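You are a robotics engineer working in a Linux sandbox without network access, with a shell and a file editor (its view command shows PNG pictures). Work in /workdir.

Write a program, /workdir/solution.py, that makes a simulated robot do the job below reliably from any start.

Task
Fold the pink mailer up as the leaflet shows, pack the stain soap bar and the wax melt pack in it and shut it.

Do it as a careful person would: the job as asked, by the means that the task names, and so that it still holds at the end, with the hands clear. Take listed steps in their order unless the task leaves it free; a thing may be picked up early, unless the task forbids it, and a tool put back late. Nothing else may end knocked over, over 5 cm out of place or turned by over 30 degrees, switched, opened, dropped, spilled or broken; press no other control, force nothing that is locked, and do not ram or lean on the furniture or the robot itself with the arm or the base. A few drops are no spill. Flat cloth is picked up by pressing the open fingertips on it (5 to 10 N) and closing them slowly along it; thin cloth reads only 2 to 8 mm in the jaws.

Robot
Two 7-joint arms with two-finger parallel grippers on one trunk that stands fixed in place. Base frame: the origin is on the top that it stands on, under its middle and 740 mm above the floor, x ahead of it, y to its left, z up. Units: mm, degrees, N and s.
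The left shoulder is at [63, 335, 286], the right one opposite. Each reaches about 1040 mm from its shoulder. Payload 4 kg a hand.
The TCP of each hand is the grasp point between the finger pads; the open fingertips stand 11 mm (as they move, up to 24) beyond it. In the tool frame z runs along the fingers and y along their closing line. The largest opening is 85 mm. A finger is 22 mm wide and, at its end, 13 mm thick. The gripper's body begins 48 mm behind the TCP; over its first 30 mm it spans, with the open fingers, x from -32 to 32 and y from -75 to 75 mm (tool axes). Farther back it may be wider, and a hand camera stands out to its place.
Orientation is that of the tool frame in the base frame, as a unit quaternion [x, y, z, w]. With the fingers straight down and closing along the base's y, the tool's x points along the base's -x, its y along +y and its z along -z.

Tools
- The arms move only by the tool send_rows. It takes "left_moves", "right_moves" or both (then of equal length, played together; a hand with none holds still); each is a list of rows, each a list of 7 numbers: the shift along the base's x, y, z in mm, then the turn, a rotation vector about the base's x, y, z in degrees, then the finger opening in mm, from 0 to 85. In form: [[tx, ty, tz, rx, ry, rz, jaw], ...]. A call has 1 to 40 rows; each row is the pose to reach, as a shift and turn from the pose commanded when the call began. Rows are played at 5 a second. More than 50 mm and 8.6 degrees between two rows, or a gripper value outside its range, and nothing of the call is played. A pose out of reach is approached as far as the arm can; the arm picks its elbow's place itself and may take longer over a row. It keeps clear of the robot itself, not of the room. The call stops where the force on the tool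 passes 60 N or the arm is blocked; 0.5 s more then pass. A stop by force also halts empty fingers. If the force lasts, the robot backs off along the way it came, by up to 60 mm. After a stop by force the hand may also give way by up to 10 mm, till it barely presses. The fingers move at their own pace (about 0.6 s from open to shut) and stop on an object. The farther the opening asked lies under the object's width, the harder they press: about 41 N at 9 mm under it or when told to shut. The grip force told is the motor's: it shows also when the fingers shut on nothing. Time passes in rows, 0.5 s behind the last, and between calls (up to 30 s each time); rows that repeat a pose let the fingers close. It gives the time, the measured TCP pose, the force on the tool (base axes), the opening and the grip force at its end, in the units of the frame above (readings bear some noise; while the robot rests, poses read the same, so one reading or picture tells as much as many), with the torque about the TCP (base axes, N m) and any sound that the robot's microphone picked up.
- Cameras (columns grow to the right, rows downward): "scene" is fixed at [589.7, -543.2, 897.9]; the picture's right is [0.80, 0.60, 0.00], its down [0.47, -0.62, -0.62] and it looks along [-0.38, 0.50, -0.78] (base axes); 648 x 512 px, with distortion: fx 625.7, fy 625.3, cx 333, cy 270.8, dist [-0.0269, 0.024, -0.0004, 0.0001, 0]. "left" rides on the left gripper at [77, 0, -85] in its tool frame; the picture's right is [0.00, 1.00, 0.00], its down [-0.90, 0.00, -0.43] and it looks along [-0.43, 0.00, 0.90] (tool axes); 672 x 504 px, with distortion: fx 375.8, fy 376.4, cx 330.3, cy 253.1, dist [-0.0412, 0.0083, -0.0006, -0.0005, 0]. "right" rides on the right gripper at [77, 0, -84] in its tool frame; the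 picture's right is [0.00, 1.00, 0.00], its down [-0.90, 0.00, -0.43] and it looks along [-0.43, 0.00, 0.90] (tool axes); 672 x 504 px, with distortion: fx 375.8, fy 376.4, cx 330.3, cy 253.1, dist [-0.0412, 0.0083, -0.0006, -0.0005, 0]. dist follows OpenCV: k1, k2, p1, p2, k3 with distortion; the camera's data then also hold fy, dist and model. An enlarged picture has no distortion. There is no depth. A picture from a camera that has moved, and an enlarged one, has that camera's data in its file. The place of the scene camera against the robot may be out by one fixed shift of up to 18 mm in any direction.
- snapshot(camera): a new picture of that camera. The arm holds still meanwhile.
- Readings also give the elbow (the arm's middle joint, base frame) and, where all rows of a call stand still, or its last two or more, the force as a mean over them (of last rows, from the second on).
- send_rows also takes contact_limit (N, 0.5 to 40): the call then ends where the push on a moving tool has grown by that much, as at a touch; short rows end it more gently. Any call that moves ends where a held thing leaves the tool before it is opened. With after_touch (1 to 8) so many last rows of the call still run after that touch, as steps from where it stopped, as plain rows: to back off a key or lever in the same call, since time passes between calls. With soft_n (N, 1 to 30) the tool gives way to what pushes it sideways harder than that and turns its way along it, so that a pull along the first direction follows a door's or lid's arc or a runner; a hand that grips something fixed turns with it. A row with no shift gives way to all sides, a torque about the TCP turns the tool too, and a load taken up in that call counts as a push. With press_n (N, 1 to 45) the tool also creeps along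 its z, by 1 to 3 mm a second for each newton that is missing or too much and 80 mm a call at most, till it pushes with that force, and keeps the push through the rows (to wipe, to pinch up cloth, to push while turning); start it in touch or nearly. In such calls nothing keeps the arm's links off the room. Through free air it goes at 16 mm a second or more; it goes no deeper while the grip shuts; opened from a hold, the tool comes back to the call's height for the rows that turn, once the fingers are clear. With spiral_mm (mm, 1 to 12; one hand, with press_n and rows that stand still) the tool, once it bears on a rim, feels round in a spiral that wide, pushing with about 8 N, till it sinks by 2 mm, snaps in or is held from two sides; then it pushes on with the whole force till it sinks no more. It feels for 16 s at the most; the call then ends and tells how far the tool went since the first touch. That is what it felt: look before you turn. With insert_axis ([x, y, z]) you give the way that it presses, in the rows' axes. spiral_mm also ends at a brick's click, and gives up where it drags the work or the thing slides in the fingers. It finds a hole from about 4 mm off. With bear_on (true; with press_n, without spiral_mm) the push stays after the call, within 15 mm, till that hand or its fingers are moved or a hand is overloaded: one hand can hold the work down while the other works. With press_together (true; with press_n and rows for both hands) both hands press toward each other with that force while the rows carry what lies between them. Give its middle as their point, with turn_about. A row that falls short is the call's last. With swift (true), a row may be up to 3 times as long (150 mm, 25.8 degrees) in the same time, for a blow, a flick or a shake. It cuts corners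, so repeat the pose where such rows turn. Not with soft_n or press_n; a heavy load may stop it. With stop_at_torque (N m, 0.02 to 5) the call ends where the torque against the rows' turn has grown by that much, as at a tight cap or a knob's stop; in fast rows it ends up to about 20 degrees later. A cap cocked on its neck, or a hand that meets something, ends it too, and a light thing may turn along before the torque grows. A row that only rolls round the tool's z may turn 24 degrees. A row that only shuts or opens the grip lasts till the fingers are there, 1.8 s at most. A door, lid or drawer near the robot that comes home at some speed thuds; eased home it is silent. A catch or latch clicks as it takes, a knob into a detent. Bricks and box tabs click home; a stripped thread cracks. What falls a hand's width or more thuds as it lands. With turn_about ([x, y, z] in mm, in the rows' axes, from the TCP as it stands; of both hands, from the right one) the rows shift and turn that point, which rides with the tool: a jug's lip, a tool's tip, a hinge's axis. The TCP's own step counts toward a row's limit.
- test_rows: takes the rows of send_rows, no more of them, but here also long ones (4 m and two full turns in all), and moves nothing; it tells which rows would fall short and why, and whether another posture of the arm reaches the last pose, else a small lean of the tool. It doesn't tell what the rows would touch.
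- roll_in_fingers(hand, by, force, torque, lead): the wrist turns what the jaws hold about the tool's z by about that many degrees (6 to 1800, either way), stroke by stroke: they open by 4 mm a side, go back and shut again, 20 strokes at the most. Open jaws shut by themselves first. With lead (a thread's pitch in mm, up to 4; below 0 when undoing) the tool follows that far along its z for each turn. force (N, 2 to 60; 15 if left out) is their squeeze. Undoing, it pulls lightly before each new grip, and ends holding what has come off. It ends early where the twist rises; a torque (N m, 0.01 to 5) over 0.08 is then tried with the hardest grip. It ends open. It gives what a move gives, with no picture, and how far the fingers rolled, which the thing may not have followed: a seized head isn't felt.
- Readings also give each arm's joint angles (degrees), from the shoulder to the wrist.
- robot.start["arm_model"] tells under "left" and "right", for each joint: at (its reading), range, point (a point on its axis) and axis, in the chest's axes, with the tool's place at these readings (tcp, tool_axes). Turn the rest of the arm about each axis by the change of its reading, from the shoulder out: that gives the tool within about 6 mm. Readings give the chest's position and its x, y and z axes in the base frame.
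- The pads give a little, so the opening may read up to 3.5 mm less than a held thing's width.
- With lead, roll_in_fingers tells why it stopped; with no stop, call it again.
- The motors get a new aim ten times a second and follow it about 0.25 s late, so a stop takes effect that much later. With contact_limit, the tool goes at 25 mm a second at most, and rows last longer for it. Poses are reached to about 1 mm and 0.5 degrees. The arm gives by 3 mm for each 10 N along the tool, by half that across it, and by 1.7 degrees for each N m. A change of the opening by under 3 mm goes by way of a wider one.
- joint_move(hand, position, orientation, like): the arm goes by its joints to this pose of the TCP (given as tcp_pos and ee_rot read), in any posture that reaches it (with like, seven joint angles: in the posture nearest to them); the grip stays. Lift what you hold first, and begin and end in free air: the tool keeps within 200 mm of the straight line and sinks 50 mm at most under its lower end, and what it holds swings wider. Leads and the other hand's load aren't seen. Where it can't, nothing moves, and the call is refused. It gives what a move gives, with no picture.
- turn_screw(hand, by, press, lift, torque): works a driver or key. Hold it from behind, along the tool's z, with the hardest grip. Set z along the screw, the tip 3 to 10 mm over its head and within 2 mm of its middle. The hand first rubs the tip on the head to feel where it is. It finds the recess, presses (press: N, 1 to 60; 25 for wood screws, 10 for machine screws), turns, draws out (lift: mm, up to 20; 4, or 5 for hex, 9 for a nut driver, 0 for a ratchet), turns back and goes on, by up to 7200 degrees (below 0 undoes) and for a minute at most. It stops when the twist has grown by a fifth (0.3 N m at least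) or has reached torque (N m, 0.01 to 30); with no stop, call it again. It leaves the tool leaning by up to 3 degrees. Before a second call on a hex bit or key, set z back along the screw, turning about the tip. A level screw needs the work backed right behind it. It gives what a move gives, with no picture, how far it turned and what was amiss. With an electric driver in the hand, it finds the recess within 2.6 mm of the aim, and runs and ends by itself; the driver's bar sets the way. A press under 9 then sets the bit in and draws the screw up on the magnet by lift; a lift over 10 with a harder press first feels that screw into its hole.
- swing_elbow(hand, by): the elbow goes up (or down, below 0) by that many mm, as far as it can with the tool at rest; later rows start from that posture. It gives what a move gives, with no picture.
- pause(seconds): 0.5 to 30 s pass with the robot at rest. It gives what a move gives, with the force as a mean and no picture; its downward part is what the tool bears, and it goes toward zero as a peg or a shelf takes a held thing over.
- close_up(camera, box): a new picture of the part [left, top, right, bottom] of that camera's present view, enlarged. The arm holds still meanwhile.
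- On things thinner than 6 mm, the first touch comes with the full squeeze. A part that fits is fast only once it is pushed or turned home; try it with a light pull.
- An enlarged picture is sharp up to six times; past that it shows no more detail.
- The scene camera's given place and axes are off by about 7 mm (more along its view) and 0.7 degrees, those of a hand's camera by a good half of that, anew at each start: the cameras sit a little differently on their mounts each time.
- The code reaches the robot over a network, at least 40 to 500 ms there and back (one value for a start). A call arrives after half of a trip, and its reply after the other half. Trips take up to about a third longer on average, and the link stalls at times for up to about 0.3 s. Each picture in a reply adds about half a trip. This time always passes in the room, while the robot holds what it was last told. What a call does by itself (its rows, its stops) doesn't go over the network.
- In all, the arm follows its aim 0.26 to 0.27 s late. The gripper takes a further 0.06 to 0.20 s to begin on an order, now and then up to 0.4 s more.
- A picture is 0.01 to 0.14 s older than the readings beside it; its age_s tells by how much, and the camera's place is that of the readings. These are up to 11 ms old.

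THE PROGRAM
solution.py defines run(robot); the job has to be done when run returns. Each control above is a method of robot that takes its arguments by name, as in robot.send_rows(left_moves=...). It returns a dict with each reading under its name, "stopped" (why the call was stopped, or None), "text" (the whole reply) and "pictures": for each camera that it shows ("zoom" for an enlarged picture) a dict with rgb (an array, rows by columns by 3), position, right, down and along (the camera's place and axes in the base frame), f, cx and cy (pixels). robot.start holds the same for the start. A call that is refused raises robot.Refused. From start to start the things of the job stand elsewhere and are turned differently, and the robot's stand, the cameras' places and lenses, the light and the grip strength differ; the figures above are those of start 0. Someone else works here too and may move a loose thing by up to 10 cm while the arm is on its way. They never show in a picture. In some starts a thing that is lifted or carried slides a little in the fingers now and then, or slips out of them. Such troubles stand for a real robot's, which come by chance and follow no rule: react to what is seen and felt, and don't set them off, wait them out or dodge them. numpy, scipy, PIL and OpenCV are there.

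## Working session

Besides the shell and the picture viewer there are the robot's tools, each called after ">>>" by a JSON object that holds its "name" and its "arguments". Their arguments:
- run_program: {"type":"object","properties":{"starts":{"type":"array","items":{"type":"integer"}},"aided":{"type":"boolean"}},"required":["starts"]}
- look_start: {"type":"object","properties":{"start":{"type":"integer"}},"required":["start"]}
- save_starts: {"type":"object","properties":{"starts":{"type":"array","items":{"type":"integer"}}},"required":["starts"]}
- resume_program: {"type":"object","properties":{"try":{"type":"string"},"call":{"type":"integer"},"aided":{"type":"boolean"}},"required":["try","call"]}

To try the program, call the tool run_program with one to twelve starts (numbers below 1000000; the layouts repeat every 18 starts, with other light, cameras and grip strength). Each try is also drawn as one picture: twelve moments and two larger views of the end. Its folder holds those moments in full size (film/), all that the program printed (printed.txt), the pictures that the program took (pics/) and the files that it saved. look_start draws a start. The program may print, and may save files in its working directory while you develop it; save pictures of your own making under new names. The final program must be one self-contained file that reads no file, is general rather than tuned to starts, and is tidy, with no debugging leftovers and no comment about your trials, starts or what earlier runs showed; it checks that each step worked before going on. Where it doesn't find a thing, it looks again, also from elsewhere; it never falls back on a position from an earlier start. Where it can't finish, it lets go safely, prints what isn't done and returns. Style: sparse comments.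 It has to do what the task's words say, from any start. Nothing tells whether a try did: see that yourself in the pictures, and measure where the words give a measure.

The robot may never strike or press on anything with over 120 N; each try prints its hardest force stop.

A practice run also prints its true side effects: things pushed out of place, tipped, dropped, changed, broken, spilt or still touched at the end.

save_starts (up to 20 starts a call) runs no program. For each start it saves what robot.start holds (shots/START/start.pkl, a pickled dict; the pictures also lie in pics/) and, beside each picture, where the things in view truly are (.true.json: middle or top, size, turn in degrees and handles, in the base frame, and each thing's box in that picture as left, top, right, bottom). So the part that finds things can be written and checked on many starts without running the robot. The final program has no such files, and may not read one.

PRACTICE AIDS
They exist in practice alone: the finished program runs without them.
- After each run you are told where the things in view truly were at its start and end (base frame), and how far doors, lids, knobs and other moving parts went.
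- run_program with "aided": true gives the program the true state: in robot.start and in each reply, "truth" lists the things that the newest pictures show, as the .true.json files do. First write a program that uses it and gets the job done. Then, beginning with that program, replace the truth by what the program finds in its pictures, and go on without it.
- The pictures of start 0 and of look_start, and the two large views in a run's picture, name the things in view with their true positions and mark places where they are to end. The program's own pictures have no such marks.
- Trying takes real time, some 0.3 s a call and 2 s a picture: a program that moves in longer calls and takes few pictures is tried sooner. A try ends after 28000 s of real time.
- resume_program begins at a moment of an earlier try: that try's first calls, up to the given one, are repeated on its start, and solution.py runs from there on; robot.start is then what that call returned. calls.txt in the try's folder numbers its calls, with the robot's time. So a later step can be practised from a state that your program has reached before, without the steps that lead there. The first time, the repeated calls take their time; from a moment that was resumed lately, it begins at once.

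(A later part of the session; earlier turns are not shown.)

```bash
cd /workdir && grep -nE "LETGO|FAILED|passed its limit|blocked|thud" runs/092_*/log.txt | sed -e 's/runs.092_//' -e "s/[]'[]//g" -e 's/the readings are.*//' | cut -c1-190; grep -c VIEWS runs/092_*/log.txt | tr '\n' ' '; grep PLAN runs/092_start132/log.txt;  awk '/^###### first_side/{p=1} p' runs/092_start132/log.txt | grep -v "^   route" | sed -e 's/\.0,/,/g' | cut -c1-165 | head -62
```

```text
start132/log.txt:362:LETGO 439 the pink mailer was not recognised first_side, lock_side, look, look
start132/log.txt:379:    stopped in row 13 (left hand): the force on the tool passed its limit at 61 N (
start132/log.txt:380:LETGO 458 the left hand was stopped (stopped in row 13 (left hand): the force on the tool passed its limit at  first_side, lock_side, roll_side, move, require
start132/log.txt:398:    stopped in row 13 (left hand): the force on the tool passed its limit at 64 N (
start132/log.txt:399:LETGO 480 the left hand was stopped (stopped in row 13 (left hand): the force on the tool passed its limit at  first_side, lock_side, roll_side, move, require
start132/log.txt:405:FAILED the left hand was stopped (stopped in row 13 (left hand): the force on the tool passed its limit at 64 N (
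start132/log.txt:406:LETGO 487 the left hand was stopped (stopped in row 13 (left hand): the force on the tool passed its limit at  fold, fold, fold, logged, first_side, lock_side, roll_side
start143/log.txt:97:    stopped in row 2 (left hand): the force on the tool passed its limit at 60 N (
start143/log.txt:98:LETGO 106 the hands could not be lifted raise_front, drag, require
start151/log.txt:128:    stopped in row 9 (left hand): the force on the tool passed its limit at 60 N (
start151/log.txt:149:    stopped in row 7 (left hand): the force on the tool passed its limit at 60 N (
start151/log.txt:150:LETGO 155 the right hand was stopped (stopped in row 7 (left hand): the force on the tool passed its limit at  raise_front, lift_edge, move, require
start151/log.txt:496:LETGO 564 the stain soap bar was not caught pack, pick, require
runs/092_start110/log.txt:6 runs/092_start111/log.txt:4 runs/092_start112/log.txt:5 runs/092_start113/log.txt:11 runs/092_start125/log.txt:6 runs/092_start132/log.txt:12 runs/092_start143/log.txt:8 runs/092_start145/log.txt:8 runs/092_start151/log.txt:9 PLAN cpu 21 102 {'walls': ([361.0, -342.0, 135.0], 1), 'ears': ([330.0, -393.0, 123.0], 2), 'sides': ([348.0, -305.0, 135.0], 0), 'bend': ([256.0, -288.0, 85.0], 21), 'shut': ([321.0, -382.0, 68.0], 364), 'tilt': ([479.0, -439.0, 99.0], 143)}
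###### first_side ['left'] 327
#328 t558 r tip[-182,-1,87] e[4.7,2.1,-20.1] F[-0.2,0.4,0.4] w0.0 q[-22,37,11,95,-6,59,68] 
#329 t563 r tip[-31,-72,19] e[-0.2,1.4,2.5] F[0.8,-0.1,-1.2] w70.5 q[-16,34,-10,124,15,22,116] 
#330 t565 r tip[-28,-59,14] e[1.1,1.1,3.9] F[0.6,-0.7,5.5] w3.1 q[-18,33,-10,126,16,22,117] F=90
  == #333 pink [328,-395,482] q0.97 s0.5 err[1.6,0.1] 0.1 tilt0 F=89/90
#334 t568 l tip[218,-40,150] e[-1,2.1,0.4] F[-0.3,0.1,0.7] w0.0 q[70,39,0,75,0,66,-102] 
#335 t570 r tip[-29,-59,14] e[2.4,1.7,4.0] F[-0.1,1.7,4.9] w3.1 q[0,34,-10,124,16,23,112] 
  == #338 pink [347,-304,495] q0.99 s0.5 err[2.1,0.2] -0.1 tilt0 
VIEWS 338 ['left']
#339 t575 l tip[119,-35,284] e[0.9,0,1.0] F[-0.5,-0.5,0.5] w0.0 q[72,38,13,52,-8,90,-149] 
#343 t578 l tip[154,-11,151] e[-0.5,-0.1,1.3] F[-0.1,0.1,1.0] w0.0 q[70,39,0,75,0,66,-102] 
#344 t580 l tip[185,-1,14] e[0.5,-0.7,-0.7] F[0.3,-1,-0.3] w0.0 q[71,42,0,101,-4,26,-113] 
#345 t581 l tip[185,-2,3] e[0.7,-1.1,9.8] F[5.6,-3.2,18.8] w0.0 q[71,44,0,101,-4,25,-113] 
#346 t583 l tip[185,-2,3] e[0.7,-1,9.5] F[10.6,-6.6,33.4] w0.0 q[72,44,1,101,-4,25,-113] 
#347 t584 l tip[185,-1,3] e[-7.6,4.8,0.3] F[2.2,-0.1,36.4] w0.0 q[72,43,0,103,-4,22,-112] 
#348 t587 r tip[-29,-59,27] e[2.5,0.2,3.8] F[-0.2,-0.1,0.3] w85.3 q[0,34,-10,124,16,23,112] F=74
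#349 t588 r tip[-31,-59,115] e[0.8,0.9,1.6] F[-1,0.4,-0.3] w85.3 q[-6,23,-18,119,11,40,117] 
  == #352 pink [348,-304,495] q0.98 s0.5 err[1.2,0.3] 0.1 tilt0 F=72/74
VIEWS 352 ['right']
#353 t594 r tip[-62,-76,283] e[0.8,0.5,2.5] F[-0.4,0.4,1.3] w0.1 q[1,12,-5,93,1,75,-1] 
#356 t598 r tip[-33,-60,197] e[0.7,1.2,1.5] F[-0.5,-0.1,0.0] w85.2 q[-12,15,-24,110,8,56,112] 
   elbow r t600 [5, 14, -3, 111, 1, 55, 119]   moved 1.5
#358 t602 r tip[-31,-60,114] e[0.1,-0.3,1.1] F[-0.2,0.8,0.8] w85.2 q[5,22,-2,119,1,40,127] 
#359 t605 r tip[-189,-25,121] e[0,-0.5,1.2] F[-0.2,-0.1,-0.2] w0.0 q[5,39,23,86,-10,70,65] 
  == #362 pink [348,-305,495] q0.97 s0.5 err[0.5,0.5] 0.1 tilt0 
VIEWS 362 ['right']
#363 t607 r tip[-187,-25,159] e[1.4,-0.5,-0.9] F[1,-0.7,-0.7] w0.0 q[5,36,24,84,-9,75,64] 
   elbow r t609 [-9, 35, 1, 82, 3, 75, 54]   moved 2.3
#365 t612 r tip[-63,-77,281] e[0.3,0,-0.2] F[-0.8,0.1,0.0] w0.0 q[8,12,4,94,-1,75,2] 
#369 t615 r tip[-188,-24,120] e[0.6,1.2,-0.1] F[0.7,-0,0.5] w0.0 q[-9,38,0,86,4,69,53] 
#370 t617 r tip[-45,-1,16] e[-0.4,0.7,1.3] F[0.2,0.4,-0.1] w0.0 q[-6,38,-4,114,0,42,48] 
#371 t618 r tip[-45,-1,4] e[-0.8,0.7,9.7] F[1.1,4.6,24.7] w0.0 q[-6,40,-4,115,0,40,48] 
#372 t620 r tip[-45,-1,4] e[-0.9,0.6,9.5] F[2.6,6,33.4] w0.0 q[-6,40,-4,115,0,39,48] 
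#373 t621 r tip[-45,-1,4] e[-5.9,-4.1,0.0] F[-5.6,0.6,34.0] w0.0 q[-6,39,-4,116,0,38,48] 
#374 t623 l tip[186,0,25] e[8.1,-3.7,-21.9] F[-0.3,0.4,0.1] w0.0 q[72,41,0,101,-5,28,-112] 
#375 t624 l tip[190,-25,118] e[-0.3,-0.6,-2.1] F[0.8,0.1,0.4] w0.0 q[64,30,-3,101,-8,38,-106] 
  == #378 pink [347,-304,495] q0.98 s0.5 err[1.5,0.6] -0.2 tilt0 
#379 t629 l tip[249,1,14] e[-0.3,1.5,-0.4] F[-0.8,1.2,-0.3] w0.0 q[61,44,-20,102,20,36,-47] 
#380 t631 l tip[240,1,0] e[5.6,1.2,2.9] F[11.2,-0.8,13.4] w0.0 q[61,46,-20,100,20,36,-46] 
#381 t634 l tip[238,1,18] e[7.7,1.2,-2.4] F[11.6,-0.7,2.6] w0.0 q[60,45,-21,98,19,40,-45] ri=8 rt=8
#382 t635 l tip[217,1,49] e[5,1,2.6] F[11.3,-2.7,11.2] w0.0 q[58,43,-22,94,18,46,-42] ri=47 rt=5
#383 t636 l tip[245,0,58] e[-0.9,0.2,-1.8] F[0.1,0.5,-0.2] w0.0 q[60,40,-22,100,17,43,-45] ri=19 rt=-0
#384 t637 l tip[247,-1,1] e[0.1,-0.7,-1.4] F[-0.1,-0.7,0.5] w0.0 q[62,45,-19,102,20,35,-46] 
#385 t641 l tip[174,0,25] e[-0.4,0.2,-0.8] F[2.8,0.9,1.8] w0.0 q[57,49,-22,87,19,47,-41] ri=96 rt=11
#386 t642 l tip[227,0,89] e[0.1,0.6,-1.0] F[-0.1,-0.4,0.3] w0.0 q[58,38,-24,95,16,49,-43] ri=46 rt=1
   elbow l t644 [72, 36, -1, 95, -3, 48, -26]   moved 1.0
#388 t648 l tip[187,0,67] e[0.3,0.4,-0.1] F[0.6,0.4,0.8] w70.4 q[86,44,22,88,-19,52,-95] 
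#389 t649 l tip[183,0,13] e[-0.2,0.5,0.9] F[-0.5,0.4,0.2] w70.4 q[85,50,22,89,-23,46,-100] 
#390 t651 l tip[168,0,7] e[-0.8,0.1,1.1] F[-2.4,0.3,0.9] w2.9 q[84,50,22,86,-23,48,-100] ri=83 rt=7
#391 t656 l tip[121,0,73] e[-0.4,-0.2,0.3] F[-0.5,-1.9,-3.3] w2.9 q[92,42,28,95,-20,32,-103] ri=3 rt=-3 ro=72 rfe=81 rbe=81 F=67 B=64
#392 t658 l tip[121,2,72] e[-0.4,1.5,-0.3] F[1.7,0.1,0.7] w10.4 q[92,42,28,95,-20,32,-103] ri=15 rt=-2 ro=68 rbe=78 rfe=79
#393 t660 l tip[118,1,59] e[-0,1,-0.2] F[0.2,-0.4,-1.4] w10.0 q[92,43,28,95,-20,30,-102] ri=13
#394 t666 l tip[118,1,60] e[0.1,1,-0.1] F[0.7,-0,-0.1] w3.3 q[92,43,28,95,-20,30,-102] ri=3 ro=72 rbe=80 rfe=81
#395 t669 l tip[162,1,7] e[1.4,1.1,1.2] F[2.9,2.2,3.3] w4.0 q[84,51,22,84,-23,49,-99] ri=17 rt=70 ro=5 rbe=67 rfe=68
#396 t671 l tip[162,0,7] e[3.2,0.3,1.0] F[6.8,0.3,6.3] w3.8 q[71,72,17,39,-24,97,-103] ri=23 rt=95 ro=1
#397 t672 l tip[163,0,8] e[0.8,0.1,1.4] F[1.3,-1,1.3] w3.3 q[87,52,28,86,-29,50,-95] rt=65 ro=3
#398 t675 l tip[135,1,57] e[0.3,0.3,2.1] F[3.7,0.1,4.2] w3.3 q[86,50,30,77,-26,60,-97] ri=6 rt=30 ro=55 rbe=70 rfe=71
#399 t678 r tip[-33,-1,92] e[6.2,3.5,-15.7] F[-0.1,-1.1,-0.3] w0.0 q[-7,29,-5,111,0,54,47] ri=8 rt=41 ro=39 rbe=67 rfe=68
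  == #402 pink [359,-315,495] q0.82 s0.6 err[-2.7,0.1] -0.1 tilt2 ro=40/39 rt=53/41 ri=-8/8
  == #402 pink [359,-314,495] q0.82 s0.7 err[-1.8,-0.1] -0.2 tilt2 F=67/66 B=70/64 rfe=58/68 rbe=70/67 ro=41/39 rt=62/41 ri=-20/8 lfe=66/68 lbe=55/67
  == #402 pink [359,-315,495] q0.80 s0.6 err[-2.7,0.2] -0.1 tilt2 ro=37/39 rt=47/41 ri=6/8
#403 t683 r tip[-106,-20,96] e[0.2,0.7,1.2] F[-0.4,-1.2,-0.7] w85.0 q[1,32,17,106,-18,53,-18] lo=2
```

```bash
cd /workdir; sed -n 335,410p runs/092_start132/log.txt | cut -c1-260; ls runs/092_start132 | head -50
```

```text
VIEWS 408 []
#412 t697 l tip[97,1,70] e[1.4,0.9,0.8] F[4.9,-1.4,2.2] w3.3 q[81,55,30,63,-26,68,-98] ri=0 rt=-0 ro=90 lfe=62 lbe=62 rbe=90 rfe=90
#413 t699 l tip[96,0,70] e[0.5,0.2,0.1] F[0.1,-0.4,-0.9] w25.4 q[81,55,30,63,-26,68,-98] ri=13 rt=18 ro=80 rbe=88 rfe=88
#414 t701 l tip[213,1,136] e[-0.3,0.8,0.6] F[-0.1,0.4,0.4] w55.1 q[102,28,33,110,-22,27,-101] lfe=64 lbe=63 ri=23 rt=25 F=83 B=83
  == #417 pink [358,-315,495] q0.98 s0.6 err[-0.7,0.1] -0.1 tilt1 ro=42 rt=57/25 ri=-19/23
#418 t704 l tip[213,-2,61] e[0.9,-0.1,1.0] F[-0.1,-0.3,-0.7] w55.1 q[88,35,8,129,-28,-19,-98] ro=40 rfe=78
#419 t708 l tip[77,-1,71] e[-0.3,0.2,0.7] F[1.8,1.6,0.3] w55.1 q[78,41,10,106,-24,-2,-93] rt=36 ri=36 ro=89 lfe=62 lbe=61 rfe=89 rbe=89
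#420 t712 l tip[84,0,18] e[-0.6,-0.1,0.8] F[-0.2,0.5,1.6] w33.8 q[74,59,15,62,-15,61,-104] ri=74 rt=80
#421 t715 l tip[95,0,17] e[0.7,0.0,0.5] F[-0.5,0.2,-0.1] w9.3 q[75,58,15,64,-15,60,-104] ri=111 rt=69 F=84
#422 t717 l tip[95,0,16] e[0.6,0.0,9.4] F[5.9,-2.9,14.4] w9.3 q[75,58,15,64,-15,60,-104] 
#423 t718 l tip[95,0,16] e[-1.7,0.1,14.4] F[7.8,-4.1,23.0] w9.3 q[75,58,15,65,-15,60,-104] 
#424 t720 l tip[95,0,16] e[-3.3,0.1,18.3] F[6.7,-4.2,27.4] w9.3 q[75,57,15,65,-15,59,-104] 
#425 t721 l tip[95,0,16] e[-3.4,0.2,22.1] F[8.6,-5.1,31.5] w9.3 q[75,57,15,65,-15,59,-104] ri=109 rt=72
#426 t722 l tip[93,-1,8] e[-0.8,0.0,-0.1] F[-1.1,0.6,-0.4] w26.3 q[75,58,15,64,-15,59,-104] ri=103 rt=66 lbe=60 B=86
#427 t724 l tip[76,0,84] e[0.4,0.2,-1.0] F[-0.1,0.6,-0.7] w27.1 q[75,53,16,61,-14,68,-105] ri=96 rt=59 lfe=52 lbe=53 lo=12 lt=3 li=2
  == #430 pink [349,-311,497] q0.44 s1.3 err[-9.3,4.1] 1.6 tilt17 rfe=92/89 rbe=90 ro=84/88 rt=89/59 ri=111/96
  == #430 pink [349,-312,497] q0.39 s2.8 err[-9.9,4.1] 1.7 tilt17 F=93/84 B=84 rfe=94/89 rbe=85 ro=73/88 rt=119/59 ri=88/96 lfe=66/52 lbe=56/52
  == #430 pink [350,-312,497] q0.42 s1.4 err[-10.6,4.0] 1.6 tilt17 rfe=92/89 rbe=84 ro=83/88 rt=81/59 ri=89/96
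  == #433 pink [349,-312,497] q0.42 s1.2 err[-10.1,4.0] 1.6 tilt17 rfe=87/89 rbe=81 ro=84/88 rt=76/59 ri=93/96
  == #433 pink [358,-320,497] q0.48 s1.4 err[-21.7,3.2] 1.5 tilt17 F=105/84 B=86 rfe=83/89 rbe=82 ro=72/88 rt=123/59 ri=89/96 lfe=66/52 lbe=55/52
  == #433 pink [352,-314,497] q0.41 s1.4 err[-13.3,3.8] 1.6 tilt17 rfe=94/89 rbe=84 ro=80/88 rt=91/59 ri=90/96
  == #436 pink [349,-311,497] q0.44 s1.3 err[-9.3,4.0] 1.6 tilt17 rfe=98/89 rbe=95 ro=84/88 rt=86/59 ri=114/96
  == #436 pink [351,-314,497] q0.41 s2.3 err[-12.6,3.9] 1.6 tilt17 F=94/84 B=89 rfe=88/89 rbe=87 ro=78/88 rt=118/59 ri=86/96 lfe=65/52 lbe=56/52
  == #436 pink [348,-311,497] q0.43 s1.3 err[-8.4,4.1] 1.6 tilt17 rfe=91/89 rbe=93 ro=85/88 rt=87/59 ri=113/96
  == #439 pink [350,-313,497] q0.41 s1.5 err[-10.9,3.9] 1.6 tilt17 rfe=90/89 rbe=76 ro=83/88 rt=81/59 ri=90/96
  == #439 pink [352,-314,497] q0.45 s2.2 err[-13.0,3.7] 1.5 tilt17 F=95 B=89/84 rfe=88/89 rbe=85 ro=80/88 rt=118/59 ri=86/96 lfe=66/52 lbe=57/52
  == #439 pink [352,-314,497] q0.42 s1.2 err[-12.8,3.8] 1.6 tilt17 rfe=88/89 rbe=90 ro=81/88 rt=71/59 ri=90/96
LETGO 439 the pink mailer was not recognised ['first_side', 'lock_side', 'look', 'look']
#440 t735 l tip[79,-1,86] e[0.1,-0.1,0.0] F[0.2,0.6,-0.6] w47.4 q[75,53,16,61,-14,68,-105] ri=72 rt=42 ro=78 rfe=87 lo=8 lt=1 F=82
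#441 t736 l tip[81,-8,125] e[0.4,-1.0,-1.0] F[0.7,0.5,0.7] w47.4 q[75,50,16,59,-13,72,-106] lbe=49 lfe=48 lo=0 ri=64 rt=37 rfe=80 ro=49 L=-0
#442 t737 r tip[-118,4,58] e[0.5,0.2,0.7] F[-0.4,-0.3,0.3] w59.6 q[-2,34,16,110,-19,47,-14] lbe=45 rfe=74
#443 t739 r tip[-125,5,103] e[0.7,0.9,1.3] F[0.1,-0.2,-0.3] w59.6 q[-2,30,18,106,-17,54,-16] lbe=52 lfe=52
  == #446 pink [345,-307,499] q0.93 s0.5 err[1.2,0.4] -0.3 tilt0 F=74 B=68 ro=44/49
###### first_side ['left'] 446
#447 t742 l tip[180,9,134] e[-3.2,2.1,1.7] F[-0.3,0.9,0.9] w55.6 q[92,32,21,97,-9,39,-116] rbe=69
   elbow l t745 [79, 31, 2, 98, 7, 38, -131]   moved 4.8
#449 t746 l tip[217,-1,135] e[0.9,0.2,0.1] F[0.2,0.4,0.2] w55.6 q[87,25,7,110,12,27,-139] B=68
#450 t747 r tip[-104,-22,95] e[0.3,-2.0,0.1] F[-0.2,-1.3,0.2] w85.2 q[2,31,16,108,-17,52,-17] F=73
#451 t748 r tip[-104,0,84] e[0.2,-0.9,0.3] F[0.2,0.4,0.4] w85.2 q[-1,32,16,111,-17,49,-14] 
#452 t751 r tip[-104,-1,52] e[0.1,-1.4,-0.8] F[-0.1,1.1,-0.5] w40.0 q[-1,34,15,111,-18,46,-13] 
  == #455 pink [346,-307,498] q0.99 s0.5 err[0.5,-0.1] -0.4 tilt0 ro=49 rt=30/37 ri=72/64
#456 t754 l tip[213,-2,60] e[-0.1,0.1,-0.3] F[-0.3,-0.1,-0.3] w55.6 q[113,40,37,129,14,-14,-152] 
#457 t757 l tip[115,-1,71] e[0.3,0.5,0.0] F[0.9,0.4,0.9] w55.6 q[88,42,20,108,22,-2,-148] ro=52 F=72 B=67
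#458 t761 l tip[97,-2,72] e[-24.0,-0.5,54.7] F[1.1,0.5,3.9] w31.9 q[64,53,-10,64,11,58,-124] ri=79 rt=30 ro=62 rfe=85 rbe=89 F=69 B=65
    ['stopped in row 13 (left hand): the force on the tool passed its limit at 61 N (the readings are from after the stop); the commanded pose is now the measured one']
LETGO 458 the left hand was stopped (stopped in row 13 (left hand): the force on the tool passed its limit at  ['first_side', 'lock_side', 'roll_side', 'move', 'require']
#459 t763 l tip[97,-3,77] e[-1.5,-0.6,2.2] F[0.0,-0.0,-0.1] w52.2 q[64,52,-10,65,11,58,-124] ri=65 rt=34 rfe=71 ro=51 rbe=68
#460 t765 l tip[103,-4,111] e[-0.1,-1.0,-3.1] F[-0.6,0.2,0.4] w52.2 q[64,50,-10,63,11,63,-124] 
#461 t766 r tip[-64,-12,56] e[0.0,0.0,0.0] F[-0.1,0.4,-0.1] w59.9 q[-1,34,15,111,-18,46,-13] 
#462 t768 r tip[-71,-12,101] e[0.3,0.3,-0.1] F[-0.4,-0.7,0.0] w59.9 q[0,30,17,108,-16,54,-15] 
  == #465 pink [371,-340,496] q0.99 s0.5 err[-0.9,0.2] -0.2 tilt0 F=70/69 B=63 ro=49/51
###### first_side ['left'] 465
#466 t772 l tip[213,0,134] e[-0.9,0.7,-1.2] F[-0.2,-0.2,-0.2] w55.5 q[72,29,-6,104,20,29,-139] 
#467 t773 r tip[-104,-18,96] e[2.2,0.9,1.1] F[0.0,0.0,0.1] w85.1 q[-2,34,17,103,-17,55,-16] 
#468 t774 r tip[-105,2,85] e[1.0,1.1,0.6] F[0.7,1.1,0.7] w85.1 q[-5,34,17,105,-17,53,-13] 
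#469 t778 r tip[-107,0,53] e[-0.9,-1.2,0.2] F[1.0,0.7,-0.2] w40.4 q[-5,37,16,105,-18,50,-12] 
  == #472 pink [370,-339,496] q0.96 s0.5 err[0.8,0.3] -0.2 tilt0 ro=50 rt=36/34 ri=65/65
VIEWS 472 ['left']
#473 t782 l tip[135,-73,275] e[0.2,0.9,-0.4] F[0.1,-0.1,-0.2] w0.0 q[62,40,-2,49,1,90,-156] 
#477 t785 l tip[215,0,135] e[0.7,0.4,-0.4] F[-0.7,0.2,-0.4] w55.6 q[73,29,-6,104,20,30,-139] 
#478 t787 l tip[213,-2,59] e[-0.7,-0.4,-1.3] F[-0.6,1.2,-0.3] w55.6 q[104,41,34,124,26,-15,-157] 
#479 t791 l tip[116,1,71] e[0.7,1.5,-0.2] F[0.3,-0.6,-0.4] w55.6 q[79,44,12,101,29,1,-148] rt=37
#480 t795 l tip[118,0,61] e[-6.6,-0.7,43.4] F[0.3,-1.2,1.5] w35.1 q[62,60,-15,52,14,67,-121] ri=68 rt=43 ro=43 rfe=68 F=67
    ['stopped in row 13 (left hand): the force on the tool passed its limit at 64 N (the readings are from after the stop); the commanded pose is now the measured one']
LETGO 480 the left hand was stopped (stopped in row 13 (left hand): the force on the tool passed its limit at  ['first_side', 'lock_side', 'roll_side', 'move', 'require']
#481 t796 l tip[122,1,65] e[-0.0,0.7,0.6] F[1.3,-0.1,3.4] w56.8 q[62,60,-15,52,14,67,-121] ro=52 rfe=72 rbe=76
#482 t798 l tip[123,0,102] e[-0.4,0.4,-1.7] F[0.5,-0.8,-0.8] w55.1 q[62,57,-15,50,14,72,-120] ri=65 rt=37 rfe=69 rbe=68
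#483 t799 r tip[-63,-13,57] e[0.0,0.0,0.1] F[-0.6,0.3,0.4] w60.6 q[-5,37,16,105,-18,50,-12] 
#484 t800 r tip[-71,-13,102] e[-1.7,0.2,0.6] F[0.1,0.1,-0.1] w60.6 q[-5,33,18,101,-16,58,-14] 
  == #487 pink [397,-376,492] q0.98 s0.4 err[-0.5,0.2] 0.0 tilt0 F=66/66 B=63/64 ro=49/51
FAILED the left hand was stopped (stopped in row 13 (left hand): the force on the tool passed its limit at 64 N (the readings are from after the stop); the commanded pose is now the measured one)
LETGO 487 the left hand was stopped (stopped in row 13 (left hand): the force on the tool passed its limit at  ['fold', 'fold', 'fold', 'logged', 'first_side', 'lock_side', 'roll_side', 'move', 'require']
#488 t802 l tip[123,0,107] e[0.0,0.0,0.1] F[-1.0,-0.1,-0.2] w75.2 q[62,57,-15,50,14,72,-120] 
#489 t804 l tip[125,-1,148] e[-0.4,-0.7,1.0] F[-0.1,0.5,0.9] w75.2 q[62,55,-15,46,13,77,-120] 
#490 t805 r tip[-71,-14,108] e[1.0,-0.6,-0.1] F[-0.8,0.2,-0.2] w80.4 q[-5,33,18,101,-16,58,-14] 
#491 t806 r tip[-78,-14,148] e[1.0,-0.7,0.6] F[-0.3,0.8,0.5] w80.4 q[-5,30,18,97,-14,64,-15] 
bad_430.pkl
bad_433.pkl
bad_436.pkl
bad_439.pkl
calls.txt
film
film.png
fit_057_green.jpg
fit_057_pink.jpg
fit_057_purple.jpg
fit_059_green.jpg
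fit_073_green.jpg
fit_076_purple.jpg
fit_090_purple.jpg
fit_099_pink.jpg
fit_112_pink.jpg
fit_119_pink.jpg
fit_131_pink.jpg
fit_145_pink.jpg
fit_149_pink.jpg
fit_165_pink.jpg
fit_170_pink.jpg
fit_182_pink.jpg
fit_187_pink.jpg
fit_202_pink.jpg
fit_214_pink.jpg
fit_218_pink.jpg
fit_227_pink.jpg
fit_238_pink.jpg
fit_256_pink.jpg
fit_270_pink.jpg
fit_274_pink.jpg
fit_283_pink.jpg
fit_287_pink.jpg
fit_297_pink.jpg
fit_319_pink.jpg
fit_333_pink.jpg
fit_338_pink.jpg
fit_352_pink.jpg
fit_362_pink.jpg
fit_378_pink.jpg
fit_402_pink.jpg
fit_408_pink.jpg
fit_417_pink.jpg
fit_430_pink.jpg
fit_433_pink.jpg
fit_436_pink.jpg
fit_439_pink.jpg
fit_446_pink.jpg
fit_455_pink.jpg
```

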